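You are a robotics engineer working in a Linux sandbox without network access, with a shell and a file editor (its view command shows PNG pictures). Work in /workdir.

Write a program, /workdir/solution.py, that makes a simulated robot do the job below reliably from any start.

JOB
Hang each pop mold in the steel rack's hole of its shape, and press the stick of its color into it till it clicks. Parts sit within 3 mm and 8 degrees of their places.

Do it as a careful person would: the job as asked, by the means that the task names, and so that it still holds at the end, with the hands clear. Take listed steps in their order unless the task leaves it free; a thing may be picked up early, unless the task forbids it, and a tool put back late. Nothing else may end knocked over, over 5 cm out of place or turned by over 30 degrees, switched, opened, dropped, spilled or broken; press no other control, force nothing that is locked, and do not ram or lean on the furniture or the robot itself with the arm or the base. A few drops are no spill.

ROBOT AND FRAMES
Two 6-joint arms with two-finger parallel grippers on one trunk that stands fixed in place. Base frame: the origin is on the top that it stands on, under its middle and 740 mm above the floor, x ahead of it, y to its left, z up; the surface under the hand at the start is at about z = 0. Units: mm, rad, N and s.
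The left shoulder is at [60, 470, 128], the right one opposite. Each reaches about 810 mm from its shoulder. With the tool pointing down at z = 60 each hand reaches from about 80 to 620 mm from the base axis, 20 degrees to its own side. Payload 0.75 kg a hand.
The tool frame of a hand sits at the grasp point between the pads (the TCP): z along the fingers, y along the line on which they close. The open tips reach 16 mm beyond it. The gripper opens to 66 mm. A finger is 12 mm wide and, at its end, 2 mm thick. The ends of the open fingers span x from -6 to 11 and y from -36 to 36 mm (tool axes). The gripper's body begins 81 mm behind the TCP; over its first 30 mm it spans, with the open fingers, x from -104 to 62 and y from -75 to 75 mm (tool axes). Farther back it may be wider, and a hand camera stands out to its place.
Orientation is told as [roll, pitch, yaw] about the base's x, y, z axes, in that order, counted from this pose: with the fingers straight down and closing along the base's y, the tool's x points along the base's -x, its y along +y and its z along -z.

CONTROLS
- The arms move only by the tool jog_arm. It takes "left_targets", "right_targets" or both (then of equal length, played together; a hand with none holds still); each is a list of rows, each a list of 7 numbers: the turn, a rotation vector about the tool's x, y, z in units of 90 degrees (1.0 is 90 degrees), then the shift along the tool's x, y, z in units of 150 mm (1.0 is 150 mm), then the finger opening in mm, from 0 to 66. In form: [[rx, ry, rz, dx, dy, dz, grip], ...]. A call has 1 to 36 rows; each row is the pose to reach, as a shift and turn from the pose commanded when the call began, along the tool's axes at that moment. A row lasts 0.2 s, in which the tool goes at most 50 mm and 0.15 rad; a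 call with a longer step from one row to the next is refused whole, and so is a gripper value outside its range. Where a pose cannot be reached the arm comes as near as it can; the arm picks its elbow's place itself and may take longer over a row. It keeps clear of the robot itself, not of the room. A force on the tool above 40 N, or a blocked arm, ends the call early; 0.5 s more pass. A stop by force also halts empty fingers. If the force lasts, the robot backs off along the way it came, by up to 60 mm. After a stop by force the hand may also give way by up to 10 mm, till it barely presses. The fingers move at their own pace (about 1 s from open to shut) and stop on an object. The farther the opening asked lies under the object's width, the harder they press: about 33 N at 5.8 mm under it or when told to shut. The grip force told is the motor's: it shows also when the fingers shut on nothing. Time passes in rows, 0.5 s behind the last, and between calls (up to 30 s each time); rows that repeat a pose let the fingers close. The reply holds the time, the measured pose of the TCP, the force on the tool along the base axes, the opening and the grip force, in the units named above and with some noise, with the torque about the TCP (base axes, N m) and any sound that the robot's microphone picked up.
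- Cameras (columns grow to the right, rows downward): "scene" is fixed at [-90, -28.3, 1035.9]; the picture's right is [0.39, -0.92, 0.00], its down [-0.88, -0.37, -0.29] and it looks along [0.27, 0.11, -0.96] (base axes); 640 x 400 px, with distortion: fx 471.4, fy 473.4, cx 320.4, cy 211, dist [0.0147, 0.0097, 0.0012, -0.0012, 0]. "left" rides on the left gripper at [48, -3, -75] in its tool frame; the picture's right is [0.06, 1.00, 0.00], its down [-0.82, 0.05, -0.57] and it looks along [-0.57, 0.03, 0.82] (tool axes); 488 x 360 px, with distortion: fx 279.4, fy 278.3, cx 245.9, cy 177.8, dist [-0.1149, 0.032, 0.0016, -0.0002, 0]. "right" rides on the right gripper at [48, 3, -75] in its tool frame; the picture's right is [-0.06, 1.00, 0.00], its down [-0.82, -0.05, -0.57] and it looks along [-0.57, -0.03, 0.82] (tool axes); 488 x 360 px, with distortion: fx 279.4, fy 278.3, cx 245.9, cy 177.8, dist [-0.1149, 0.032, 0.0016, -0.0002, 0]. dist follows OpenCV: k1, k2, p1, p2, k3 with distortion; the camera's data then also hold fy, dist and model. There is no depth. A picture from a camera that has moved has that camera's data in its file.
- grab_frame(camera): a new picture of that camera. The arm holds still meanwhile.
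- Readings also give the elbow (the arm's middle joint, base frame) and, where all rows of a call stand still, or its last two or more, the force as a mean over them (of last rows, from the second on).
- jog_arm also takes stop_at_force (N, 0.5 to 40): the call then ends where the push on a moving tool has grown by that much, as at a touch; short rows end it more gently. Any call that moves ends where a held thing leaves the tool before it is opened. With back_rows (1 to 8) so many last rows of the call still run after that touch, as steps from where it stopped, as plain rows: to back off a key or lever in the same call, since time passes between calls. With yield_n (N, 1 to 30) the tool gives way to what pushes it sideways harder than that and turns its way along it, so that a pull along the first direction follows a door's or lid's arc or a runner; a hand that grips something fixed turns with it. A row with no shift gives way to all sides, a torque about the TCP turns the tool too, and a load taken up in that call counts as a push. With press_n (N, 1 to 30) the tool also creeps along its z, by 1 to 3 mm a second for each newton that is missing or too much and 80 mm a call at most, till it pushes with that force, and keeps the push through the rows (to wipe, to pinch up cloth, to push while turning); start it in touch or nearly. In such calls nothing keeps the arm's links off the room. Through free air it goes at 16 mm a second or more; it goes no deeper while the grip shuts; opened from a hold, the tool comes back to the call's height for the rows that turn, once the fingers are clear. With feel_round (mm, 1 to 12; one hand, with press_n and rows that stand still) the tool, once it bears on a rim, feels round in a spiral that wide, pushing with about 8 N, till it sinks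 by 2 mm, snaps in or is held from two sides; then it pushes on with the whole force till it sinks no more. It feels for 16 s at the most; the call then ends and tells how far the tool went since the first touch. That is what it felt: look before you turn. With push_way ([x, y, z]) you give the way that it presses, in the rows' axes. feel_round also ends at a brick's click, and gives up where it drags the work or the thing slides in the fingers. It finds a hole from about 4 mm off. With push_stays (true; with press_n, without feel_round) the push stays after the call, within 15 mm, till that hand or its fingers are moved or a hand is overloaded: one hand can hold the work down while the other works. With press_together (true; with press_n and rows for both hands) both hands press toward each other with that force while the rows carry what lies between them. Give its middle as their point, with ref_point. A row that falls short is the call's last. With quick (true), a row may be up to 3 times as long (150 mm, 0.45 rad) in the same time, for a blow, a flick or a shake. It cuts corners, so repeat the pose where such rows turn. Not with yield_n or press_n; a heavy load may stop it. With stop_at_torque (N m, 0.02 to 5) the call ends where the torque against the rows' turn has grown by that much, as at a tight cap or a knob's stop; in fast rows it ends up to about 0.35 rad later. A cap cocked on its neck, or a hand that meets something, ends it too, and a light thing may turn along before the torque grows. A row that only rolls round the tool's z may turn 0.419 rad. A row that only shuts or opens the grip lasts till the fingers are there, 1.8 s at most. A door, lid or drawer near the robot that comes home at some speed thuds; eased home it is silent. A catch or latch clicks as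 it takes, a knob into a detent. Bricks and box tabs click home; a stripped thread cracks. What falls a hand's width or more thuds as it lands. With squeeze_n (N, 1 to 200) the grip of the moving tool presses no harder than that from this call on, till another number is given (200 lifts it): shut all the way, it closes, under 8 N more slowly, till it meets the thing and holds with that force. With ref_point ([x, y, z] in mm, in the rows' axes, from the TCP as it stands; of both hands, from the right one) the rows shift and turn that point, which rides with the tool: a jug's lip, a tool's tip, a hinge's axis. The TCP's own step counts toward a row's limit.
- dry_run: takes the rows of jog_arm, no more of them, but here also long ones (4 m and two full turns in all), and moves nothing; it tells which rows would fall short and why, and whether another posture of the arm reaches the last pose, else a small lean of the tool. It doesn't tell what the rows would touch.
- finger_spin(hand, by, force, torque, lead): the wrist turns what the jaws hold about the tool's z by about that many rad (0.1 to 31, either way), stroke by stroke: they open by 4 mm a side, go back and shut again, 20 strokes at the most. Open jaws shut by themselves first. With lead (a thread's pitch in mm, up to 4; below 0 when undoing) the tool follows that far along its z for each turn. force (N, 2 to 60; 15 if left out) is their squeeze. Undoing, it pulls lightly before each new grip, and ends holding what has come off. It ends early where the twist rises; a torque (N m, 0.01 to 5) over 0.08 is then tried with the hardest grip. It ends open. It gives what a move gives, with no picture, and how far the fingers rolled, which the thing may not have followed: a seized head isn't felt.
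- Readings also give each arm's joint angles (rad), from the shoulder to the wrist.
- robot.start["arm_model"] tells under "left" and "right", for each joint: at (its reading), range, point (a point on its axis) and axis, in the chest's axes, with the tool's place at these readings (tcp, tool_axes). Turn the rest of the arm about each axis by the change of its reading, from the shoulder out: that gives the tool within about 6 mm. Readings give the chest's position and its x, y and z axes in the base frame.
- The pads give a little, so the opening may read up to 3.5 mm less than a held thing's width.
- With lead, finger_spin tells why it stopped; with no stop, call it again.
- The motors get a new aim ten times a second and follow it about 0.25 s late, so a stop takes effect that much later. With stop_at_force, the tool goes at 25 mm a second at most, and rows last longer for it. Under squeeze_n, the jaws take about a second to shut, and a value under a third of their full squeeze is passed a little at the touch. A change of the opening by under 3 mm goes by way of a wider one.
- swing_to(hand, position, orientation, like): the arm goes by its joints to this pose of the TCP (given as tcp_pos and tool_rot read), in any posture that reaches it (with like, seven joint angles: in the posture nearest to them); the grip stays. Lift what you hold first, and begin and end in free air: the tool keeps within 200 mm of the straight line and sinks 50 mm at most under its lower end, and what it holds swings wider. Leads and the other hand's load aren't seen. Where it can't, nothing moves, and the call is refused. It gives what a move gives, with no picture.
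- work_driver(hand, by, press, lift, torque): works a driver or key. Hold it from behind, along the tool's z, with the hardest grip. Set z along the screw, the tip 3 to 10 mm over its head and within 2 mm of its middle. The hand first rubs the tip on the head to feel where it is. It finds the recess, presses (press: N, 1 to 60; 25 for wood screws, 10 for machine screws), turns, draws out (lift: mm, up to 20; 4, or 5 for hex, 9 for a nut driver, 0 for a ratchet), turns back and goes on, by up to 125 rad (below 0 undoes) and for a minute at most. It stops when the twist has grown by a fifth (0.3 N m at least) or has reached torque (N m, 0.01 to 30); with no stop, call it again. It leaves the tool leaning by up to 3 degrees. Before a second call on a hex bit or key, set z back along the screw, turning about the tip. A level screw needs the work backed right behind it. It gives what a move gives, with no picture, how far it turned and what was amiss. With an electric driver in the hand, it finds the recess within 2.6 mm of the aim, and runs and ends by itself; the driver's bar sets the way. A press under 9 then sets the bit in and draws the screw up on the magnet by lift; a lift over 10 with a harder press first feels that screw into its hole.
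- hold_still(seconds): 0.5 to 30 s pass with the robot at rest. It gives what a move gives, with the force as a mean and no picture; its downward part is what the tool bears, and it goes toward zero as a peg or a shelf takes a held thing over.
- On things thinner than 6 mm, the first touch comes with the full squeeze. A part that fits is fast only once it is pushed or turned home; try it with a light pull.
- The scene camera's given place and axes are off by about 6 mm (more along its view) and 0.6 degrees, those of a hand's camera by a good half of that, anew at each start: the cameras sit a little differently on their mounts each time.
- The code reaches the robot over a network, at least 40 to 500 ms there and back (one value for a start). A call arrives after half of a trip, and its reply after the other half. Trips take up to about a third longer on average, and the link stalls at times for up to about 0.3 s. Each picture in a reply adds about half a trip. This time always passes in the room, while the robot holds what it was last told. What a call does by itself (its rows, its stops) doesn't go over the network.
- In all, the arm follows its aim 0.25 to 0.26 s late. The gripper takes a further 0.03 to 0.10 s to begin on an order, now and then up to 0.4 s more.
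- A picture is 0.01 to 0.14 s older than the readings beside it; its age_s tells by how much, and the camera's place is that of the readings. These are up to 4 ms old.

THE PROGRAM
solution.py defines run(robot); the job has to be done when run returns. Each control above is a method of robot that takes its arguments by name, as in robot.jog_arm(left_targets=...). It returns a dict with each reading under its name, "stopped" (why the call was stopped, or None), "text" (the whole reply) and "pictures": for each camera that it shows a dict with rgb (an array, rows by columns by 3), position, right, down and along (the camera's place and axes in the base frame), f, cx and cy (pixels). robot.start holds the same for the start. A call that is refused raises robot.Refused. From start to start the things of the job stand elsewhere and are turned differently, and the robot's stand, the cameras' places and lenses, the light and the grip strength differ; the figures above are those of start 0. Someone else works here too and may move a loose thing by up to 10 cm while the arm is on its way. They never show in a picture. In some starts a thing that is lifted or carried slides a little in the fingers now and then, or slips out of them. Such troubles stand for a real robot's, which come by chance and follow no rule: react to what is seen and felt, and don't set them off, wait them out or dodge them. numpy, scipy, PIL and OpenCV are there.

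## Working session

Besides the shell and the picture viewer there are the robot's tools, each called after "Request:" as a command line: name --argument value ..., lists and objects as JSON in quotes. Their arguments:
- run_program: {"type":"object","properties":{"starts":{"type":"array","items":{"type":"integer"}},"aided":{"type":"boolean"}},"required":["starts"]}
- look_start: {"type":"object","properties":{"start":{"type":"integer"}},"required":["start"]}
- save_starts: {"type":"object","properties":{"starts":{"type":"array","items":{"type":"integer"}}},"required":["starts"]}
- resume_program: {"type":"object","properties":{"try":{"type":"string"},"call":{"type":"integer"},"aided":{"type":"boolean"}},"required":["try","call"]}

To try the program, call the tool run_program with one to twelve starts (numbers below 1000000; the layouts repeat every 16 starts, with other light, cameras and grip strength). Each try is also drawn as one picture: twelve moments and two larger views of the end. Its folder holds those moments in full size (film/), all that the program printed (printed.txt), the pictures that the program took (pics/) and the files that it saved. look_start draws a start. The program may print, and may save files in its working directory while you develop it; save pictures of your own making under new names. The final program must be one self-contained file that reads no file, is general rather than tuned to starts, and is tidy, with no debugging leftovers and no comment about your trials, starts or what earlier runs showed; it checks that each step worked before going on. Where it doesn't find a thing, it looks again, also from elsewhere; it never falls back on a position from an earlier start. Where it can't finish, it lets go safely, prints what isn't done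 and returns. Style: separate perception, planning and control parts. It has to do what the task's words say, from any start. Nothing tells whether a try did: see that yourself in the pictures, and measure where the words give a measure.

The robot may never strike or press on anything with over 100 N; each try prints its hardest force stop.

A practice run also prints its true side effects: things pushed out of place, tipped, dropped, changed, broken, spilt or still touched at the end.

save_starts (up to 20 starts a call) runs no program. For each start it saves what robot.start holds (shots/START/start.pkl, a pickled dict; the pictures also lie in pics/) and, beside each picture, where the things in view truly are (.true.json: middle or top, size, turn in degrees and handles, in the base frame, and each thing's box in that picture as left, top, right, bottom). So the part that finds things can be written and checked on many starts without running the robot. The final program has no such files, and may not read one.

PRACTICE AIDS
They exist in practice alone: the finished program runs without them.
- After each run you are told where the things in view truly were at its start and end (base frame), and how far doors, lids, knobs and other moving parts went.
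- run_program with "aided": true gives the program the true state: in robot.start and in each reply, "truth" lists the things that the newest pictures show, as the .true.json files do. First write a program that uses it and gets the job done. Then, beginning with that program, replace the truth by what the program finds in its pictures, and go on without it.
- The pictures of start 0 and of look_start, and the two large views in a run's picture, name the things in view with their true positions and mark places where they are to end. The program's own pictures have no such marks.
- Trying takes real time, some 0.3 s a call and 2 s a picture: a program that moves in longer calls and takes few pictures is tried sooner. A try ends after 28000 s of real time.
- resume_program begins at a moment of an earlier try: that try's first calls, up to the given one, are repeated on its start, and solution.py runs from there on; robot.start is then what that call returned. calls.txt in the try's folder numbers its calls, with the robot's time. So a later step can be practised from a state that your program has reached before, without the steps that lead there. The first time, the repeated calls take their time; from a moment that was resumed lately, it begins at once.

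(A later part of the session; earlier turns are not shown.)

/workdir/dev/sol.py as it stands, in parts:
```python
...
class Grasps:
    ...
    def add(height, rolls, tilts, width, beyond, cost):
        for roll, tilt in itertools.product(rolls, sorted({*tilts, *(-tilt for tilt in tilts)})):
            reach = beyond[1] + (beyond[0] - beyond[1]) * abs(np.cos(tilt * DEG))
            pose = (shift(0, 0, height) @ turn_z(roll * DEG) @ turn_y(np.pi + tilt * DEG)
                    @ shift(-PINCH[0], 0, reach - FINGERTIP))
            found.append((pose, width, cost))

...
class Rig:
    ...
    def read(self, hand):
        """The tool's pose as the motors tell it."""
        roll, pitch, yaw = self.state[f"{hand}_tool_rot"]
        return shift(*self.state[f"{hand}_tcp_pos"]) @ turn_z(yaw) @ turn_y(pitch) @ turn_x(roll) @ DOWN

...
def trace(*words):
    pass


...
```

```bash
cd /workdir && cat src/f_world.py src/e_parts.py
```

```text
# =====================================================================================
# Perception: what is known of the room
# =====================================================================================

@dataclass
class Hold:
    """A part in a hand, and the tool's pose in the part's frame."""
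    hand: str
    part: object
    grasp: np.ndarray
    width: float
    refusals: int = 0        # how often it did not go down into its place


class World:
    """Where each thing was last seen."""

    MOVED_AT_MOST = 150.0

    def __init__(self):
        self.furniture = {}          # name -> pose
        self.poses = {}              # part -> pose; none for a part that is held or lost
        self.measured = set()        # parts whose pose comes from a close look
        self.placed = set()          # parts that were seen to be home
        self.dead_ends = []          # (part, spot) where a close look did not find it
        self.hold = None
        self.wall = 580.0            # nothing may reach farther left than this

    def home(self, part):
        """Where a part belongs."""
        seat = self.furniture["rack"] @ hole(part.colour) @ shift(0, 0, COLLAR_DEPTH)
        mold = MOLDS[part.colour]
        if isinstance(part, Stick) and mold in self.placed:
            seat[:3, 3] = self.poses[mold][:3, 3]
        return seat

    def seated(self, part):
        """Whether a part is roughly at its home."""
        return part in self.poses and alike(self.poses[part], self.home(part), 12, 14 * DEG)

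    def misfit(self, part):
        """How far a part is from home: sideways, upwards, in lean and in turn."""
        offset, sector = inverse(self.home(part)) @ self.poses[part], 2 * np.pi / part.symmetry
        turn = (heading(offset[:3, 0]) + sector / 2) % sector - sector / 2
        return np.abs([np.hypot(*offset[:2, 3]), offset[2, 3], lean(offset), turn])

    def solids(self, without=()):
        """(pose, solid) of everything on the table."""
        things = [(pose, FURNITURE[name]) for name, pose in self.furniture.items() if name not in without]
        things += [(pose, part.solids) for part, pose in self.poses.items() if part not in without]
        return STAND + [(pose, solid) for pose, solids in things for solid in solids]

    def screens(self, spot, without=()):
        """What may hide things near a spot."""
        return [(pose, solid, 1.5) for pose, solid in self.solids(without)
                if solid.distance(carry(inverse(pose), spot[None]), 0)[0] < 220]

    def forget(self, part):
        self.poses.pop(part, None)
        self.measured.discard(part)
        self.placed.discard(part)

    def note(self, part, pose, measured):
        self.poses[part] = pose
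        (self.measured.add if measured else self.measured.discard)(part)
        self.wall = max(self.wall, pose[1, 3] + 105)

    def move_rack(self, pose):
        """The rack is seen at this pose; what hangs in it has gone along."""
        for part in [part for part in PARTS if self.seated(part)]:
            self.poses[part] = pose @ inverse(self.furniture["rack"]) @ self.poses[part]
        self.furniture["rack"] = pose

    def tops(self, spot):
        """Heights that a part near this spot could rest at; none where the spot is a print."""
        def local(name):
            return carry(inverse(self.furniture[name]), spot[None])[0] if name in self.furniture else np.full(3, 1e4)

        if (abs(local("leaflet")[0]) < 260 and local("leaflet")[1] > -3) or np.hypot(*local("carton")[:2]) < 130:
            return []
        heights = [0.0]
        if (np.abs(local("block")[:2]) < (150, 110)).all() or "block" not in self.furniture:
            heights.append(BLOCK_TOP)
        if (np.abs(local("rack")[:2]) < (200, 80)).all():
            heights += [RACK_TOP, RACK_TOP + COLLAR_DEPTH]
        return heights

    def unexplained(self, view, colour, known, margin):
        """The pixels of a colour that none of the known parts, nor the held one, accounts for."""
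        taken = np.zeros(view.labels.shape, np.uint8)
        for part in known:
            view.paint(taken, self.poses[part], part.solids)
        if view.load is not None:
            view.paint(taken, *view.load)
        return view.mask(colour) & (cv2.dilate(taken, np.ones((2 * margin + 1,) * 2)) == 0)

    def loose(self, colour):
        """The parts of a colour that are neither home nor in a hand."""
        return [part for part in (MOLDS[colour], STICKS[colour])
                if part not in self.placed and not (self.hold and self.hold.part is part)]

    def survey_furniture(self, view, known=()):
        """Look for the furniture in a picture from afar, except what is known; tells what it found."""
        finders = dict(rack=find_rack, block=find_block, leaflet=find_leaflet, carton=find_carton)
        found = {name: pose for name, find in finders.items() if name not in known and (pose := find(view)) is not None}
        self.furniture.update(found)
        return set(found)

    def rack_from_afar(self, view):
        """The rack's pose in a picture from afar, or None."""
        colours = [colour for colour in COLOURS if self.seated(MOLDS[colour])]
        return find_filled_rack(view, self.furniture["rack"], colours) if colours else find_rack(view)

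    def survey_from_afar(self, view):
        """Give lost parts a rough pose, by their silhouettes."""
        def fresh(part, pose):
            return not any(part is missed and np.linalg.norm(pose[:2, 3] - spot[:2]) < 45
                           for missed, spot in self.dead_ends)

        def separate(choice):
            middles = [carry(pose, part.middle[None]) for _, part, pose in choice if pose is not None]
            return len(middles) < 2 or np.linalg.norm(middles[0] - middles[1]) > 45

        for colour in COLOURS:
            own = self.unexplained(view, colour, [part for part in self.poses if part.colour == colour], 5)
            options = [[(0.25, part, None)] + [(score, part, pose) for score, pose
                                               in silhouette_guesses(view, part, own, self.tops) if fresh(part, pose)]
                       for part in self.loose(colour) if part not in self.poses]
            choices = filter(separate, itertools.product(*options))
            for _, part, pose in max(choices, key=lambda choice: sum(option[0] for option in choice)):
                if pose is not None:
                    self.note(part, pose, measured=False)

    def survey_closely(self, view):
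        """Measure the loose parts that a hand's picture shows well, and tell which they are."""
        self.follow_block(view)
        seen = set()
        for colour in COLOURS:
            wanted = self.loose(colour)
            known = [part for part in self.placed if part.colour == colour]
            while wanted:
                own = self.unexplained(view, colour, known, 7)
                fits = {part: fit for part in wanted if (fit := self.measure(view, part, own))}
                if not fits:
                    break
                part = max(fits, key=lambda candidate: fits[candidate].support * fits[candidate].quality)
                self.note(part, fits[part].pose, measured=True)
                wanted.remove(part)
                known.append(part)
                seen.add(part)
            for part in wanted:
                if part in self.poses and any(alike(self.poses[part], self.poses[other_part], 40, np.pi)
                                              for other_part in seen if other_part.colour == colour):
                    self.forget(part)
        return seen

    def measure(self, view, part, own):
        """A convincing fit of a part to the unexplained pixels of its colour, or None."""
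        last = self.poses[part] if part in self.measured else None

        def tops(spot):
            in_range = last is None or np.linalg.norm(spot[:2] - last[:2, 3]) < self.MOVED_AT_MOST
            return self.tops(spot) if in_range and np.linalg.norm(spot - view.pose[:3, 3]) < 420 else []

        def convincing(fit, quality):
            return fit is not None and fit.quality > quality and fit.share > 0.45

        if own.sum() < 300:
            return None
        if last is not None:
            fit = track_part(view, part, last, self.screens(last[:3, 3], [part]))
            if convincing(fit, 0.66):
                return fit
        guesses = [pose for score, pose in silhouette_guesses(view, part, own, tops)[:4] if score > 0.2]
        if not guesses:
            return None
        rough = [other_part for other_part in PARTS if other_part not in self.measured]
        fit = refine_guesses(view, part, guesses, self.screens(guesses[0][:3, 3], [part, *rough]))
        return fit if convincing(fit, 0.48) and (isinstance(part, Mold) or self.could_stand(fit.pose)) else None

    def could_stand(self, pose):
        """A stick is upright only where something holds it up."""
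        return lean(pose) > 30 * DEG or any(abs(pose[2, 3] - PLUG_DEPTH / 2 - top) < 9
                                            for top in self.tops(pose[:3, 3]) if top)

    def follow_block(self, view):
        if "block" in self.furniture:
            block = self.furniture["block"]
            fit = fit_plate(view, BLOCK_EDGES, block, near(block, (0.5 * DEG, 0.5 * DEG, 3 * DEG), (12, 12, 1)),
                            (18, 12, 8, 5, 3, 2), self.screens(block[:3, 3], ["block"]))
            if fit.support > 35 and fit.quality > 0.6:
                self.furniture["block"] = levelled(fit.pose, BLOCK_TOP)

    def sight_hole(self, view, colour):
        """Measure the rack in a close look at one of its holes; tells whether that hole is there, and open."""
        rack = self.furniture["rack"]
        screens = self.screens(rack[:3, 3], ["rack"])
        fit = fit_plate(view, RACK_EDGES, rack, near(rack, 0.4 * DEG, (2, 2, 1)), (6, 4, 3, 2, 2), screens)
        if fit.quality < 0.7:
            fits = [fit_plate(view, RACK_EDGES, start, near(start, (0.4 * DEG, 0.4 * DEG, 2 * DEG), (6, 6, 1)),
                              (10, 6, 4, 3, 2, 2), screens) for start in scattered(rack)]
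            fit = max([fit, *fits], key=lambda trial: trial.support)
        rim = fit_plate(view, HOLE_EDGES[colour], fit.pose, near(fit.pose, 0.05 * DEG, 0.3), (2,), screens)
        if min(fit.quality, rim.quality) < 0.5 or fit.support < 22:
            return False
        self.move_rack(levelled(fit.pose, fit.pose[2, 3]))
        return True

    def sight_seated(self, view, part):
        """Measure a part that should be at its home; tells whether it is about there."""
        pose = self.poses[part]
        screens = self.screens(pose[:3, 3], [part])
        fit = track_part(view, part, pose, screens)
        if fit.quality < 0.65:
            fit = max(fit, refine_guesses(view, part, scattered(pose), screens), key=lambda trial: trial.support)
        if fit.quality < 0.52 or not alike(fit.pose, pose, 16, 16 * DEG):
            return False
        drift = (fit.pose - pose)[:3, 3] * (1, 1, 0)
        if part in self.placed and np.linalg.norm(drift) > 3:
            self.move_rack(moved(self.furniture["rack"], drift))
        self.note(part, fit.pose, measured=True)
        return True


# =====================================================================================
# Perception: molds and sticks
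# =====================================================================================

def part_edges(view, part, pose, spacing):
    """The edges of a part that the camera would see: its contours and, for a mold, its inside."""
    eye = (inverse(pose) @ view.pose)[:3, 3]
    groups = []
    for solid in part.solids:
        local = carry(inverse(view.pose) @ pose, solid.corners)
        flat = local[:, :2] / np.maximum(local[:, 2:], 1.0)
        hull = cv2.convexHull(flat.astype(np.float32), returnPoints=False)[:, 0]
        edges = Edges.along(solid.corners[hull], spacing, outline=True)
        shown = np.ones(len(edges), bool)
        for rest in part.solids:
            if rest is not solid and len(edges):
                shown &= ~rest.blocks(eye, edges.points, 0.3)
                edges.outline &= ~rest.blocks(eye, eye + 4 * (edges.points - eye), 0.0)
        groups.append(edges[shown])
    if eye[2] > 0:
        for depth, line in enumerate(part.openings):
            edges = Edges.along(line, spacing)
            for nearer in part.openings[:depth]:
                share = (nearer[0, 2] - eye[2]) / (edges.points[:, 2] - eye[2])
                edges = edges[within(nearer, eye + share[:, None] * (edges.points - eye), 0.8)]
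            groups.append(edges)
    return Edges.join(groups)


def within(outline, points, margin):
    """Which points lie inside a convex, anticlockwise outline by more than the margin."""
    sides = unit(np.roll(outline, -1, 0) - outline)
    offsets = points[:, None] - outline
    return (sides[:, 0] * offsets[..., 1] - sides[:, 1] * offsets[..., 0] > margin).all(1)


def fit_part(view, part, pose, prior, reaches, screens=()):
    spacing = max(2.0, 3 * np.linalg.norm(pose[:3, 3] - view.pose[:3, 3]) / view.focal[0])
    own = view.mask(part.colour)
    foreign = cv2.erode(((view.labels >= 0) & ~own).astype(np.float32), np.ones((5, 5)))

    def model(trial):
        edges = part_edges(view, part, trial, spacing)
        covered = sample(foreign, view.project(edges.points, trial)[None])[0] > 0.5
        return edges[view.unscreened(edges.points, trial, screens) & ~covered]

    fit = fit_edges(view, model, pose, prior, reaches, own.astype(np.float32))
    fit.share = fit.count / max(len(part_edges(view, part, fit.pose, spacing)), 1)
    return fit


def resting_prior(part, pose):
    """A prior that says how a part in about this pose must rest: level, or on its flange and one end."""
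    if min(lean(pose), np.pi - lean(pose)) < 6 * DEG:
        loose = near(pose, 20 * DEG, 8.0)
        return lambda trial: np.r_[loose(trial), trial[:2, 2] / (0.15 * DEG)]

    def lows(trial):
        heights = [(solid.corners @ trial[2, :3]).min() + trial[2, 3] for solid in part.solids]
        return np.array([heights[0], min(heights[1:])])

    top = min((0.0, BLOCK_TOP, RACK_TOP), key=lambda z: abs(lows(pose)[0] - z))
    loose = near(pose, 12 * DEG, 10.0)
    return lambda trial: np.r_[loose(trial), (lows(trial) - top) / (0.5, 0.5), np.diff(lows(trial)) / 0.15]


def track_part(view, part, pose, screens=()):
    """Refine a pose that is nearly right. The part is taken to be at rest, unless the picture says otherwise."""
    reaches = (8, 6, 4, 3, 2, 2)
    free = fit_part(view, part, pose, near(pose, 8 * DEG, 8.0), reaches, screens)
    settled = fit_part(view, part, pose, resting_prior(part, pose), reaches, screens)
    return settled if settled.support > 0.9 * free.support else free


def refine_guesses(view, part, guesses, screens=()):
    """The best fit from rough poses whose turn about the part's own axis is unknown."""
    rough = [fit_part(view, part, trial, near(trial, (DEG, DEG, 8 * DEG), 15), (10, 7, 4), screens)
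             for guess in guesses for trial in guess @ turn_z(part.rolls)]
    rough.sort(key=lambda fit: -fit.support * fit.quality)
    fits = [track_part(view, part, fit.pose, screens) for fit in rough[:3]]
    return max(fits, key=lambda fit: fit.support * fit.quality, default=None)


def silhouette_guesses(view, part, own, tops):
    """Resting poses whose silhouettes best cover patches of a mask, best first, with their scores.

    tops(spot) gives the heights of what the part could rest on there.
    """
    hidden = np.zeros(own.shape, np.uint8)
    for pose, solid, _ in view.screens:
        view.paint(hidden, pose, [solid])
    worth = np.where(own, 1.0, np.where(view.labels == View.NEUTRAL, -1.0, -0.4) * (hidden == 0)).astype(np.float32)
    best = []
    for pixel, spot, area in patches(view, own, 40.0):
        if 350 < area < 25000:
            kept = []
            guesses = patch_guesses(view, part, worth, pixel, spot, area, tops(spot))
            for score, pose in sorted(guesses, key=lambda guess: -guess[0]):
                if len(kept) < 4 and not any(alike(pose, known, 20, 25 * DEG) for _, known in kept):
                    kept.append((score, pose))
            best += kept
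    return sorted(best, key=lambda guess: -guess[0])


def patch_guesses(view, part, worth, pixel, spot, area, heights):
    """Slide the silhouette of each resting pose over one patch."""
    size, margin, per_mm = 130, 22, 0.55
    scale = per_mm * np.linalg.norm(spot - view.pose[:3, 3]) / view.focal[0]
    origin = pixel - size / 2 / scale
    matrix = np.c_[scale * np.eye(2), (0.5 - origin) * scale - 0.5]
    window = cv2.warpAffine(cv2.GaussianBlur(worth, (0, 0), 0.4 / scale), matrix, (size, size))
    for (odds, resting), height in itertools.product(part.rests, heights):
        if carry(resting, part.hull)[:, 2].min() + height < -10:
            continue
        middle = carry(resting, part.middle[None])[0]
        spot = view.at_height(pixel, middle[2] + height)
        pose = moved(resting, spot - middle)
        stencil = view.paint(np.zeros((size - 2 * margin,) * 2, np.uint8), pose, part.solids,
                             origin + margin / scale, scale).astype(np.float32)
        _, score, _, corner = cv2.minMaxLoc(cv2.matchTemplate(window, stencil, cv2.TM_CCORR))
        found = view.at_height(pixel + (np.array(corner) - margin) / scale, spot[2])
        if found is not None:
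            covered = max(stencil.sum(), 1)
            score *= odds * (0.9 if height and lean(pose) > 0.1 else 1)
            yield score / np.clip(area * per_mm ** 2, covered, 1.6 * covered), moved(pose, found - spot)


def alike(a, b, distance, angle):
    """Whether two poses of a part have about the same place and axis."""
    return np.linalg.norm(a[:3, 3] - b[:3, 3]) < distance and a[:3, 2] @ b[:3, 2] > np.cos(angle)


def bears_out(view, part, pose, screens=()):
    """Whether a picture has the part's colour where a pose puts it, as far as that is in sight."""
    points = part.hull * (0.8, 0.8, 0.9)
    pixels = view.project(points[view.unscreened(points, pose, screens)], pose)
    return len(pixels) < 3 or sample(view.mask(part.colour).astype(np.float32), pixels[None]).mean() > 0.55


def measure_grasp(view, tool, hold):
    """Where a held part really sits: the tool's pose in its frame, or None if it is not seen."""
    expected = tool @ inverse(hold.grasp)
    pinch = tool @ shift(*PINCH)

    def tried(swing, slide):
        start = pinch @ shift(0, 0, slide) @ turn_y(swing) @ inverse(pinch) @ expected
        carrier = inverse(start) @ pinch
        loose = near(start @ carrier, (2.5 * DEG, 8 * DEG, 6 * DEG), (4, 0.7, 4))
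        return fit_part(view, hold.part, start, lambda pose: loose(pose @ carrier), (14, 10, 6, 4, 3, 2, 2))

    fit = tried(0, 0)
    if fit.quality < 0.65:
        fits = [fit] + [tried(swing * DEG, slide) for swing in (-36, -24, -12, 0, 12, 24, 36) for slide in (-4, 3, 10)]
        fit = max(fits, key=lambda trial: trial.support * trial.quality)
    return inverse(fit.pose) @ tool if fit.quality > 0.45 and fit.support > 15 else None
```

```bash
cd /workdir && cat src/g_planning.py
```

```text
# =====================================================================================
# Planning: grasps
# =====================================================================================

BACK_OFF = 70.0        # a grasp is approached along the fingers, from so far
LIFT = 88.0            # a part is lifted and lowered upright, by so much: a little over a mold's height
SPARE = 15.0           # the fingers open by so much more than what they take


@dataclass
class Grasps:
    """Poses of the tool in a part's frame, with the width held and a cost."""
    poses: np.ndarray
    widths: np.ndarray
    costs: np.ndarray

    @property
    def tilts(self):
        """How far the fingers point away from the part's foot or blade."""
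        return np.arccos(np.clip(-self.poses[:, 2, 2], -1, 1))


def grasps_of(part):
    """All ways to pinch a part across its axis, at any roll that its flats allow and any tilt."""
    found = []

    def add(height, rolls, tilts, width, beyond, cost):
        for roll, tilt in itertools.product(rolls, sorted({*tilts, *(-tilt for tilt in tilts)})):
            reach = beyond[1] + (beyond[0] - beyond[1]) * abs(np.cos(tilt * DEG))
            pose = (shift(0, 0, height) @ turn_z(roll * DEG) @ turn_y(np.pi + tilt * DEG)
                    @ shift(-PINCH[0], 0, reach - FINGERTIP))
            found.append((pose, width, cost))

    if isinstance(part, Mold):
        add(-7, range(0, 360, 15), (0, 14, 28, 42, 60, 82), 2 * COLLAR_RADIUS, (7, 9), 0)
        add(-55, range(0, 360, 30), (82, 105, 125, 145), 34, (9, 9), 2)
    else:
        for rolls, axis in (((90, 270), 0), ((0, 180), 1)):
            add(25, rolls, (0, 12, 20, 28, 36, 45, 60, 72, 84, 96, 108), 2 * HANDLE_HALF[axis], (13, 7), 0)
            add(-33, rolls, (84, 100, 116, 132), 2 * BLADE_HALF[axis], (7, 7), 2 + axis)
    poses, widths, costs = (np.array(column) for column in zip(*found))
    fingers, radii = gripper_beads(widths + SPARE)
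    points = carry(poses, fingers).reshape(-1, 3)
    gaps = np.min([solid.distance(points, 30) for solid in part.solids], axis=0).reshape(len(poses), -1) - radii
    free = gaps.min(1) > 2.5
    return Grasps(poses[free], widths[free], costs[free])


def resting_ways(part, stage):
    """Poses in which a part can be set down, each with a cost. Later stages offer more."""
    if isinstance(part, Mold):
        return [(part.standing, 0)][:stage] + [(part.lying @ roll, 2) for roll in HEADINGS[::2] if stage == 2]
    lying = list(zip(part.on_blade + part.on_handle, (0, 1.5, 0, 1)))[:2 * stage]
    return [(pose @ turn_z(flip), cost) for pose, cost in lying for flip in (0, np.pi)]


def squared_up(part, pose):
    """The pose into which closing fingers will roll a stick that lies askew."""
    if isinstance(part, Mold) or lean(pose) < 30 * DEG:
        return pose
    roll = np.arctan2(pose[2, 0], pose[2, 1])
    return pose @ turn_z(np.round(roll / (np.pi / 2)) * np.pi / 2 - roll)


# =====================================================================================
# Planning: what touches what
# =====================================================================================

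def gripper_beads(gaps):
    """Balls that cover the hand, in the tool's frame, for each finger gap: their middles and radii."""
    finger = [(x0 + (x1 - x0) * (FINGERTIP - z) / 66.5, y0 + (y1 - y0) * (FINGERTIP - z) / 66.5, z, 0)
              for z in (FINGERTIP, 8, -2, -14, -28, -42)
              for x0, x1, y0, y1 in ((7.5, 21, 0, 0), (7.5, 21, 1.6, 31), (-2.3, -26, 0, 7), (-2.3, -26, 1.6, 31))]
    finger += [(x, 19, z, 18) for x in (-12, 12) for z in (-50, -70)]
    body = [(x, y, -98, 20) for x in (-15, 15) for y in (-60, -30, 0, 30, 60)]
    body += [(x, y, z, 24) for x in (-88, -55, 44) for y in (-14, 14) for z in (-98, -135)]
    body += [(48, 0, -80, 18), (0, 0, -140, 52), (0, 0, -195, 50)]
    beads = np.array(finger + [(x, -y, z, r) for x, y, z, r in finger] + body, float)
    sides = np.repeat([0.5, -0.5, 0], [len(finger), len(finger), len(body)])
    points = np.tile(beads[:, :3], (len(gaps), 1, 1))
    points[..., 1] += np.asarray(gaps)[:, None] * sides
    return points, beads[:, 3]


class Planner:
    """Chooses postures and paths for one arm at a time, while the other is parked."""

    LINK_RADIUS = 44.0
    HORIZON = 40.0

    def __init__(self, calibration, world, allows):
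        self.calibration, self.world = calibration, world
        self.allows = allows         # the robot's own verdict on postures near its body
        self.caution = 0.0           # more room to keep, after a move has gone wrong
        self.grasps = {part: grasps_of(part) for part in PARTS}

    def postures(self, hand, tools):
        """Joint angles for tool poses, and how far each is from being unusable."""
        q = self.calibration.joints(hand, tools)
        return q, self.calibration.arms[hand].leeway(q)

    def beads(self, hand, tools, gaps, loaded=True):
        """Balls that cover the hand and its load at each tool pose: their middles and radii."""
        hold = self.world.hold
        points, radii = gripper_beads(np.broadcast_to(gaps, len(tools)))
        points = carry(tools, points)
        if loaded and hold and hold.hand == hand:
            points = np.concatenate([points, carry(tools @ inverse(hold.grasp), hold.part.hull)], axis=1)
            radii = np.r_[radii, np.full(len(hold.part.hull), 2.0)]
        return points, radii

    def clearance(self, hand, q, gaps, without=(), loaded=True):
        """How near the arm and its load come to anything, for each posture."""
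        arm = self.calibration.arms[hand]
        upper, fore, tools = self.calibration.links(hand, q)
        points, radii = self.beads(hand, tools, gaps, loaded)
        along = np.clip(np.einsum("nij,nj->ni", points - arm.shoulder, upper[:, :3, 2]), 0, arm.upper)
        own = np.linalg.norm(points - arm.shoulder - along[..., None] * upper[:, None, :3, 2], axis=2)
        own = (own - radii - self.LINK_RADIUS).min(1)
        spine = np.array([(0, 0, z) for z in (0, 50, 100, 150, 200, 250)], float)
        points = np.concatenate([points, carry(upper, spine[3:]), carry(fore, spine)], axis=1)
        radii = np.r_[radii, np.full(9, self.LINK_RADIUS)]
        room = np.minimum(np.minimum(points[..., 2], 740 - points[..., 0]), self.world.wall - points[..., 1])
        gaps = np.minimum((room - radii).min(1), own)
        low, high = (points - radii[:, None]).min(1), (points + radii[:, None]).max(1)
        for pose, solid in [*self.world.solids(without), PARKED[other(hand)]]:
            corners = carry(pose, solid.corners)
            close = ((low - self.HORIZON < corners.max(0)) & (high + self.HORIZON > corners.min(0))).all(1)
            if close.any():
                local = carry(inverse(pose), points[close].reshape(-1, 3))
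                distances = solid.distance(local, 2 * self.HORIZON).reshape(close.sum(), -1)
                gaps[close] = np.minimum(gaps[close], (distances - radii).min(1))
        return np.minimum(gaps, self.HORIZON)

    # ---------------------------------------------------------------------------------
    # Paths

    def steps(self, hand, corners, pace, turn):
        """Postures along straight lines in joint space, at most so far apart at the tool."""
        out = [np.asarray(corners[0])[None]]
        for a, b in zip(corners, corners[1:]):
            tools = self.calibration.tool(hand, np.linspace(a, b, 13))
            distance, angle = np.max([apart(*pair) for pair in zip(tools, tools[1:])], axis=0) * 12
            out.append(np.linspace(a, b, int(max(distance / pace, angle / turn)) + 2)[1:])
        return np.concatenate(out)

    def path(self, hand, start, goal, gap):
        """The corners of a path between two postures that keeps clear of everything, or None.

        It also keeps above the height of a mold, wherever one may have been moved to.
        """
        def shortfall(values, wanted, slope):
            rise = slope * np.arange(len(values)) - 1
            return (np.minimum(wanted, np.minimum(values[0] + rise, values[-1] + rise[::-1])) - values).max()

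        best, least = None, np.inf
        for vias in self._detours(hand, start, goal):
            corners = [start, *vias, goal]
            q = self.steps(hand, corners, 12, 0.1)
            gaps = self.clearance(hand, q, gap)
            points, radii = self.beads(hand, self.calibration.tool(hand, q), gap)
            flaw = max(shortfall(gaps, 22 + self.caution, 2.0), shortfall((points[..., 2] - radii).min(1), LIFT, 2.0) / 4)
            if flaw <= 0:
                return corners
            if flaw < least and gaps.min() > min(5, gaps[0] - 3, gaps[-1] - 3):
                best, least = corners, flaw
        return best

    def _detours(self, hand, start, goal):
        def usable(tools):
            q, leeway = self.postures(hand, np.asarray(tools))
            return list(q[leeway > 0.02])

        def above(q):
            tool = self.calibration.tool(hand, q)
            inward = unit((self.calibration.arms[hand].shoulder - tool[:3, 3]) * [1, 1, 0])
            return [[via] for via in usable([moved(tool, inward * drawn + (0, 0, raised))
                                             for raised, drawn in ((50, 0), (110, 0), (110, 70), (40, 70))])]

        side = self.calibration.arms[hand].side
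        hubs = usable([shift(x, y * side, z) @ DOWN for x, y, z in
                       ((280, 250, 260), (260, 400, 300), (330, 150, 220), (200, 200, 280))])
        middles = [[]] + [[np.r_[hub[:5], roll]] for hub in hubs for roll in (start[5], goal[5])]
        choices = [a + b + c for a, b, c in itertools.product([[]] + above(start), middles, [[]] + above(goal))]
        return sorted(choices, key=lambda vias: np.abs(np.diff([start, *vias, goal], axis=0))[:, :5].sum())[:120]

    # ---------------------------------------------------------------------------------
    # Places to look from

    def viewpoints(self, hand, target, distances, turns, columns=(0.0,)):
        """Usable postures that put the target in the free upper band of the hand's picture."""
        seat = self.calibration.seat(hand)
        tools = []
        for column, distance in itertools.product(columns, distances):
            aim = carry(seat, distance * unit(np.array([[column, -0.33, 1]])))[0]
            tools.append(shift(*target) @ turns @ shift(*-aim))
        tools = np.concatenate(tools)
        q, leeway = self.postures(hand, tools)
        usable = (leeway > 0.1) & (tools[:, 2, 3] > 130)
        return q[usable], tools[usable] @ seat

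    def look(self, hand, view, points, like, slant, gap, without=(), distances=(175, 220), turn=None):
        """A posture close to `like` that shows the points well, from about that slant off the vertical.

        The view lends its lens and its screens; turn is a tool orientation to try before the usual ones.
        """
        target = points.mean(0)
        turns = LOOK_TURNS if turn is None else np.concatenate([[turn], LOOK_TURNS])
        columns = (0.0, -0.45, 0.45) if view.load else (0.0,)
        q, cameras = self.viewpoints(hand, target, distances, turns, columns)
        sights = cameras[:, :3, 3] - target
        costs = (((np.arccos(unit(sights)[:, 2]) - slant) / (18 * DEG)) ** 2 + np.linalg.norm(sights, axis=1) / 120
                 + np.abs(q - like) @ [2, 2, 2, 1, 1, 0.6])
        order = np.argsort(costs)[:400]
        gaps = self.clearance(hand, q[order], gap)
        screens = self.world.screens(target, without)
        best, least = None, np.inf
        for index in order[gaps > 18 + self.caution][:120]:
            if costs[index] > least:
                break
            hidden = 1 - view.moved_to(cameras[index]).unscreened(points, np.eye(4), screens).mean()
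            if costs[index] + 10 * hidden < least and hidden < 0.7:
                best, least = q[index], costs[index] + 10 * hidden
        return best

    def calibration_look(self, hand, taken, first):
        """A posture that shows the rack and differs most from those taken; the first ones keep well away."""
        rack = self.world.furniture["rack"]
        targets = carry(rack, np.array([[x, 0, 0] for x in (-70, 0, 70)], float))
        found = [self.viewpoints(hand, target, (270,) if first else (185, 240), LOOK_TURNS) for target in targets]
        q, cameras = (np.concatenate(column) for column in zip(*found))
        eyes = carry(inverse(rack), cameras[:, :3, 3])
        crosswise = np.abs(cameras[:, :3, 0] @ rack[:3, 0])
        good = (np.abs(eyes[:, 1]) < 0.75 * eyes[:, 2]) & (crosswise > (0.8 if first else 0.4))
        good[good] = self.clearance(hand, q[good], OPEN) > (38 if first else 25)
        if not good.any():
            return None
        q, eyes = q[good], eyes[good]
        novelty = np.min([np.abs(q - before) @ [2, 2, 2, 2, 2, 0.5] for before in taken] + [np.full(len(q), 3.0)], axis=0)
        return q[np.argmax(novelty - np.linalg.norm(eyes[:, :2], axis=1) / (60 if first else 400))]

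    # ---------------------------------------------------------------------------------
    # Getting a part home, if need be by setting it down and taking it anew

    def route(self, part, shunned=()):
        """The next leg for a part, or None if there is no way. shunned holds (hand, tool pose) that have failed."""
        best = None
        for stage, good_enough in enumerate((5.0, 30.0, np.inf)):
            found = self._route(part, self._stopovers(part, resting_ways(part, stage)), shunned)
            if found and (best is None or found[0] < best[0]):
                best = found
            if best and best[0] < good_enough:
                break

    def resting_place(self):
        """Where to set down the held part, in whatever way it is held; None if there is no room."""
        hold = self.world.hold
        hanging = rest(hold.part, DOWN @ inverse(hold.grasp))
        hanging[:2, 3] = 0
        ways = resting_ways(hold.part, 2) + [(moved(hanging, (0, 0, height)), 10 + height) for height in (0, 10, 25)]
        places, costs = self._stopovers(hold.part, ways)
        grasps = Grasps(hold.grasp[None], np.array([hold.width]), np.zeros(1))
        costs = costs + self._reach_costs(hold.hand, places, grasps, ())[:, 0]
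        usable = np.flatnonzero(np.isfinite(costs))
        costs[usable] += self._crowding_costs(hold.hand, hold.part, places[usable] @ hold.grasp,
                                              np.full(len(usable), hold.width))
        return places[costs.argmin()] if np.isfinite(costs).any() else None

    def _stopovers(self, part, ways):
        """Poses on free spots of the table for some ways to rest, and a cost for each."""
        if not ways:
            return np.zeros((0, 4, 4)), np.zeros(0)
        spots = np.array(list(itertools.product(range(40, 560, 15), range(-450, 451, 15), [15.0])))
        room = np.min([solid.distance(carry(inverse(pose), spots + (0, 0, z)), 100)
                       for pose, solid in self.world.solids([part]) for z in (0, 40)], axis=0)
        needed = 40 if len(ways) == 1 else 58
        chosen = []
        for index in np.argsort(np.abs(spots[:, 1]) / 8 - np.minimum(room, 100)):
            if room[index] > needed and all(np.linalg.norm(spots[index] - spots[i]) > 50 for i in chosen):
                chosen.append(index)
        chosen = chosen[:40 if len(ways) < 9 else 14]
        poses = [shift(*spots[i, :2], 0) @ HEADINGS[::2] @ way for i in chosen for way, _ in ways]
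        costs = [cost + 3 * max(0, 1 - (room[i] - needed) / 40) for i in chosen for _, cost in ways]
        return np.array(poses).reshape(-1, 4, 4), np.repeat(costs, 12)

    def _route(self, part, stopovers, shunned):
        """Cheapest chain of legs, by dynamic programming; collisions are checked only where they matter."""
        hold, grasps = self.world.hold, self.grasps[part]
        homes = self.world.home(part) @ turn_z(np.arange(part.symmetry) * 2 * np.pi / part.symmetry)
        start = np.eye(4) if hold else squared_up(part, self.world.poses[part])
        if hold:
            grasps = Grasps(np.concatenate([[hold.grasp], grasps.poses]),
                            np.r_[hold.width, grasps.widths], np.r_[0, grasps.costs])
        places = np.concatenate([[start], homes, stopovers[0]])
        is_home = (np.arange(len(places)) >= 1) & (np.arange(len(places)) <= len(homes))
        fee = np.r_[np.inf, np.full(len(homes), np.inf), 4 + stopovers[1]]
        costs = np.array([self._reach_costs(hand, places, grasps, shunned) for hand in HANDS])
        costs[:, is_home] += np.where(grasps.tilts < 47 * DEG, (grasps.tilts / (32 * DEG)) ** 2, np.inf)
        checked = np.isinf(costs)
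        if hold:
            costs[:, 0], checked[:, 0] = np.inf, True
            costs[HANDS.index(hold.hand), 0, 0] = 0
        vetoes = 0
        while vetoes < 60:
            to_go = np.where(is_home, 0, np.inf)
            so_far = np.where(np.arange(len(places)) == 0, 0, np.inf)
            for _ in range(3 if len(stopovers[0]) else 1):
                onward = (costs + to_go[:, None]).min(1)
                to_go = np.where(is_home, 0, fee + (costs + onward[:, None]).min((0, 2)))
                held = (costs + so_far[:, None]).min(1)
                so_far[1:] = (fee + (costs + held[:, None]).min((0, 2)))[1:]
            total = (costs[:, 0] + onward).min()
            if np.isinf(total):
                break
            through = costs + np.minimum(so_far[:, None] + onward[:, None], held[:, None] + to_go[:, None])
            through[checked] = np.inf
            if through.min() <= total + 1e-6:
                next_up = np.argpartition(through.ravel(), min(400, through.size - 1))[:400]
                sides, rows, columns = np.unravel_index(next_up[np.isfinite(through.ravel()[next_up])], costs.shape)
                for side, hand in enumerate(HANDS):
                    k, g = rows[sides == side], columns[sides == side]
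                    costs[side, k, g] += self._crowding_costs(hand, part, places[k] @ grasps.poses[g], grasps.widths[g])
                    checked[side, k, g] = True
                continue
            side, g = np.unravel_index((costs[:, 0] + onward).argmin(), onward.shape)
            k = (costs[side, :, g] + to_go).argmin()
            barred = [end for end in ([k] if hold else [0, k])
                      if not self._allowed(HANDS[side], places[end] @ grasps.poses[g])]
            if not barred:
                return total, Leg(HANDS[side], start, grasps.poses[g], grasps.widths[g], places[k], bool(is_home[k]))
            costs[side, barred, g] = np.inf
            vetoes += 1
        return None

    def _allowed(self, hand, tool):
        """Whether the robot lets the hand come down to a pose, and a little nearer to the arm's foot."""
        inward = 4 * unit((self.calibration.arms[hand].shoulder - tool[:3, 3]) * [1, 1, 0])
        way = [moved(tool, (0, 0, share * LIFT)) for share in (1, 0.5, 0)] + [moved(tool, inward)]
        return self.allows(hand, self.calibration.joints(hand, np.array(way)))

    def _reach_costs(self, hand, places, grasps, shunned):
        """For each place and grasp: how awkward it is for the arm, whatever stands in the way."""
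        slant = np.arccos(np.clip(-places[:, 2, :3] @ grasps.poses[:, :3, 2].T, -1, 1))
        askew = np.abs(places[:, 2, :3] @ grasps.poses[:, :3, 1].T)
        k, g = np.nonzero((slant < 63 * DEG) & (askew < 0.35))
        tools = places[k] @ grasps.poses[g]
        q, leeway = self.postures(hand, np.array([tools, tools @ shift(0, 0, -BACK_OFF), moved(tools, (0, 0, LIFT))]))
        usable = (leeway.min(0) > 0.06) & (np.abs(q - q[0]).max((0, 2)) < 0.9)
        cost = (grasps.costs[g] + (slant[k, g] / (42 * DEG)) ** 2 + (askew[k, g] / 0.2) ** 2
                + 1.5 * np.clip(1 - leeway.min(0) / 0.35, 0, 1) ** 2 + 0.03 * np.abs(np.nan_to_num(q[0, :, 5])))
        for side, failed in shunned:
            nearness = np.linalg.norm(tools[:, :3, 3] - failed[:3, 3], axis=1) / 25
            nearness += np.linalg.norm(tools[:, :3, :3] - failed[:3, :3], axis=(1, 2)) / 0.6
            cost += 5 * np.clip(1 - nearness, 0, 1) * (side == hand)
        costs = np.full(slant.shape, np.inf)
        costs[k[usable], g[usable]] = cost[usable]
        return costs

    def _crowding_costs(self, hand, part, tools, widths):
        """What the open hand's nearness to other things adds, as it comes to these poses and leaves them."""
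        if not len(tools):
            return np.zeros(0)
        poses = [tools, *(tools @ shift(0, 0, -share * BACK_OFF) for share in (0.4, 1)),
                 *(moved(tools, (0, 0, share * LIFT)) for share in (0.4, 1))]
        q, _ = self.postures(hand, np.concatenate(poses))
        gaps = np.tile(np.minimum(widths + SPARE, OPEN), len(poses))
        room = self.clearance(hand, np.nan_to_num(q), gaps, [part], loaded=False).reshape(len(poses), -1).min(0)
        return np.where(room > 1.5, 3 * np.clip(1 - room / 14, 0, 1) ** 2, np.inf)


@dataclass
class Leg:
    """One move of a part: which hand takes it from where and how, and where it puts it."""
    hand: str
    start: np.ndarray
    grasp: np.ndarray
    width: float
    place: np.ndarray
    home: bool


LOOK_TURNS = np.array([turn_z(yaw * DEG) @ turn_y(pitch * DEG) @ turn_x(roll * DEG) @ DOWN
                       for yaw in range(0, 360, 20) for pitch in (-30, -12, 5, 18, 35) for roll in (-25, 0, 25)])
```

```bash
cd /workdir && cat dev/dbg.py dev/build.py dev/vw.py; cat > dev/names.py <<'EOF'
import ast,builtins,sys,symtable
src=open(sys.argv[1]).read()
top=symtable.symtable(src,'x','exec')
defined={s.get_name() for s in top.get_symbols() if s.is_assigned() or s.is_imported() or s.is_namespace()}|set(dir(builtins))
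used=set()
def walk(t):
    for s in t.get_symbols():
        if s.is_referenced() and (s.is_global() or t is top):
            used.add(s.get_name())
            if s.get_name() not in defined: print('undefined',s.get_name(),'in',t.get_name())
        if t is not top and t.get_type()=='function' and s.is_assigned() and s.is_local() and not s.is_referenced() and s.get_name()!='_' and not any(s.get_name() in c.get_identifiers() for c in t.get_children()):
            print('unused local',s.get_name(),'in',t.get_name())
    for c in t.get_children(): walk(c)
walk(top)
print('unused globals',sorted({s.get_name() for s in top.get_symbols() if (s.is_assigned() or s.is_imported())}-used))
tree=ast.parse(src)
meths={n.name for c in ast.walk(tree) if isinstance(c,ast.ClassDef) for n in c.body if isinstance(n,ast.FunctionDef)}
attrs={n.attr for n in ast.walk(tree) if isinstance(n,ast.Attribute)}
print('unused methods',sorted(m for m in meths-attrs if not m.startswith('__')))
stored={n.attr for n in ast.walk(tree) if isinstance(n,ast.Attribute) and isinstance(n.ctx,ast.Store)}|meths|{t.id for c in ast.walk(tree) if isinstance(c,ast.ClassDef) for n in c.body if isinstance(n,(ast.Assign,ast.AnnAssign)) for t in ast.walk(n) if isinstance(t,ast.Name)}
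def root(n):
    while isinstance(n,(ast.Attribute,ast.Subscript,ast.Call)): n=n.func if isinstance(n,ast.Call) else n.value
    return n.id if isinstance(n,ast.Name) else None
print('unknown attrs',sorted({n.attr for n in ast.walk(tree) if isinstance(n,ast.Attribute) and n.attr not in stored and root(n) not in('np','cv2','itertools','Rotation','copy')}))
for i,l in enumerate(src.split('\n'),1):
    if len(l)>120 and 'trace(' not in l: print('long',i,len(l))
EOF
python3 dev/names.py dev/sol.py
```

```text
# ---- dev only
import pickle, time, traceback
np.set_printoptions(precision=1, suppress=True, linewidth=250)
LOG = []
JOB = []
VIEWS = []
TRUTH = {}
def trace(*words):
    with open('say.txt', 'a') as f:
        print(len(LOG), *[round(float(w), 2) if isinstance(w, float) else w for w in words], file=f)
        if words[0] == 'SETBACK' and not words[2].startswith(('Setback', 'Impasse')): print(traceback.format_exc(), file=f)
class Tap:
    def __init__(s, robot): s.r = robot; s.start = robot.start; s.Refused = robot.Refused
    def __getattr__(s, name):
        def call(**k):
            r = getattr(s.r, name)(**k)
            e = dict(r); pics = e.pop('pictures', None)
            if name != 'grab_frame': e.pop('truth', None)
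            for t in r.get('truth', []): TRUTH[t['name']] = t
            LOG.append((name, k, e))
            if r.get('heard') or r.get('stopped'): trace('HEARD/STOP', r.get('heard'), r.get('stopped'))
            if name == 'jog_arm' and 'out of reach' in r['text']: trace('REACH', [l for l in r['text'].split('\n') if 'out of reach' in l])
            if name == 'dry_run' and 'every row' not in r['text']: trace('dry', r['text'][:170])
            if name == 'grab_frame' and JOB:
                job = JOB[0]; w = job.world; hand = k['camera']; p = pics[hand]
                tool = None if hand == 'scene' else job.tool(hand)
                VIEWS.append(dict(n=len(LOG), hand=hand, p=p, tool=tool, gap=None if tool is None else job.rig.gap(hand),
                      pose=job.scene_error @ View(p).told if tool is None else tool @ job.calibration.seat(hand), furniture=dict(w.furniture),
                      poses={q.name: x for q, x in w.poses.items()}, measured=[q.name for q in w.measured], placed=[q.name for q in w.placed],
                      hold=w.hold and (w.hold.hand, w.hold.part.name, w.hold.grasp, w.hold.width)))
            return r
        return call
_init = Worker.__init__
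def _logged_init(self, robot):
    _init(self, robot); JOB.append(self)
Worker.__init__ = _logged_init
_run = run
def run(robot):
    t0 = time.time()
    try:
        _run(Tap(robot))
        robot = JOB[0].rig.picture('scene')
    except Exception:
        trace(traceback.format_exc()); print(traceback.format_exc()[-600:])
    finally:
        c = JOB[0].calibration
        pickle.dump(dict(log=LOG, views=VIEWS, errors=c.errors, seats=c.seats, truth=TRUTH, start={k: v for k, v in JOB[0].rig.robot.start.items()}), open('log.pkl', 'wb'))
        trace('real', round(time.time() - t0), 'cpu', round(time.process_time()), 'sim', JOB[0].rig.state['time'], 'placed', len(JOB[0].world.placed))
import glob,sys
txt=''.join(open(f).read() for f in sorted(glob.glob('/workdir/src/*.py')))
open('/workdir/dev/sol.py','w').write(txt)
if len(sys.argv)>1:
    extra='' if sys.argv[1]=='final' else ''.join(open('/workdir/dev/'+a).read() for a in sys.argv[1:])
    open('/workdir/solution.py','w').write(txt+extra)
# offline: rebuild logged views and worlds
from off import *
BY={p.name:p for p in PARTS}
def log(run): return pickle.load(open(f'/workdir/runs/{run}/log.pkl','rb'))
def rebuild(e):
    v=View(e['p'],e['pose']); w=World()
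    if e['hand']!='scene': v.screens=[(e['tool'],s,2.0) for s in finger_solids(e['gap'])]
    w.furniture=dict(e['furniture']); w.poses={BY[n]:x for n,x in e['poses'].items()}; w.measured={BY[n] for n in e['measured']}; w.placed={BY[n] for n in e['placed']}
    if e['hold']:
        h,n,g,wd=e['hold']; w.hold=Hold(h,BY[n],g,wd)
        if h==e['hand']: v.load=(e['tool']@inverse(g),BY[n].solids)
    return v,w
def draw(im,v,part,pose,s,c=(255,255,255)):
    e=part_edges(v,part,pose,2.0); px=v.project(e.points,pose); dots(im,px[v.inside(px)],s,c,0)
def picture(e,s=1.3,known=True):
    v,w=rebuild(e); im=show(v,s)
    if known:
        for p,x in w.poses.items():
            if carry(inverse(v.pose),x[None,:3,3])[0,2]>30: draw(im,v,p,x,s)
        if v.load: draw(im,v,w.hold.part,v.load[0],s,(0,255,255))
    cv2.putText(im,f"{e['n']} {e['hand']}",(4,16),0,0.55,(0,0,255),2); return im
if __name__=='__main__':
    d=log(sys.argv[1]); V={e['n']:e for e in d['views']}; ns=[int(a) for a in sys.argv[2:]]
    ims=[picture(V[min(V,key=lambda k:abs(k-n))],1.3 if len(ns)<=4 else 0.87) for n in ns]
    ims=[cv2.resize(i,ims[0].shape[1::-1]) for i in ims]
    cv2.imwrite('/workdir/view/a.png',grid(ims,2 if len(ns)<=4 else 3))
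unused local normals in polygon
unused local tip in finger_solids
unused local knuckle in finger_solids
unused local odds in __init__
unused local hue in __init__
unused local key in genexpr
unused local edges in find_filled_rack
unused local k in find_leaflet
unused local pose in survey_furniture
unused local fresh in survey_from_afar
unused local own in survey_from_afar
unused local own in survey_closely
unused local fit in survey_closely
unused local points in grasps_of
unused local side in _detours
unused local inward in above
unused local chest in __init__
unused globals ['run']
unused methods []
unknown attrs ['Refused', 'T', 'add', 'all', 'any', 'append', 'argmax', 'argmin', 'astype', 'clear', 'discard', 'dry_run', 'equations', 'get', 'grab_frame', 'index', 'items', 'jog_arm', 'max', 'mean', 'min', 'pop', 'ravel', 'remove', 'reshape', 'shape', 'sort', 'sum', 'tolist', 'update', 'values', 'x']
long 294 121
long 1362 122
long 1439 122
long 2210 125
```

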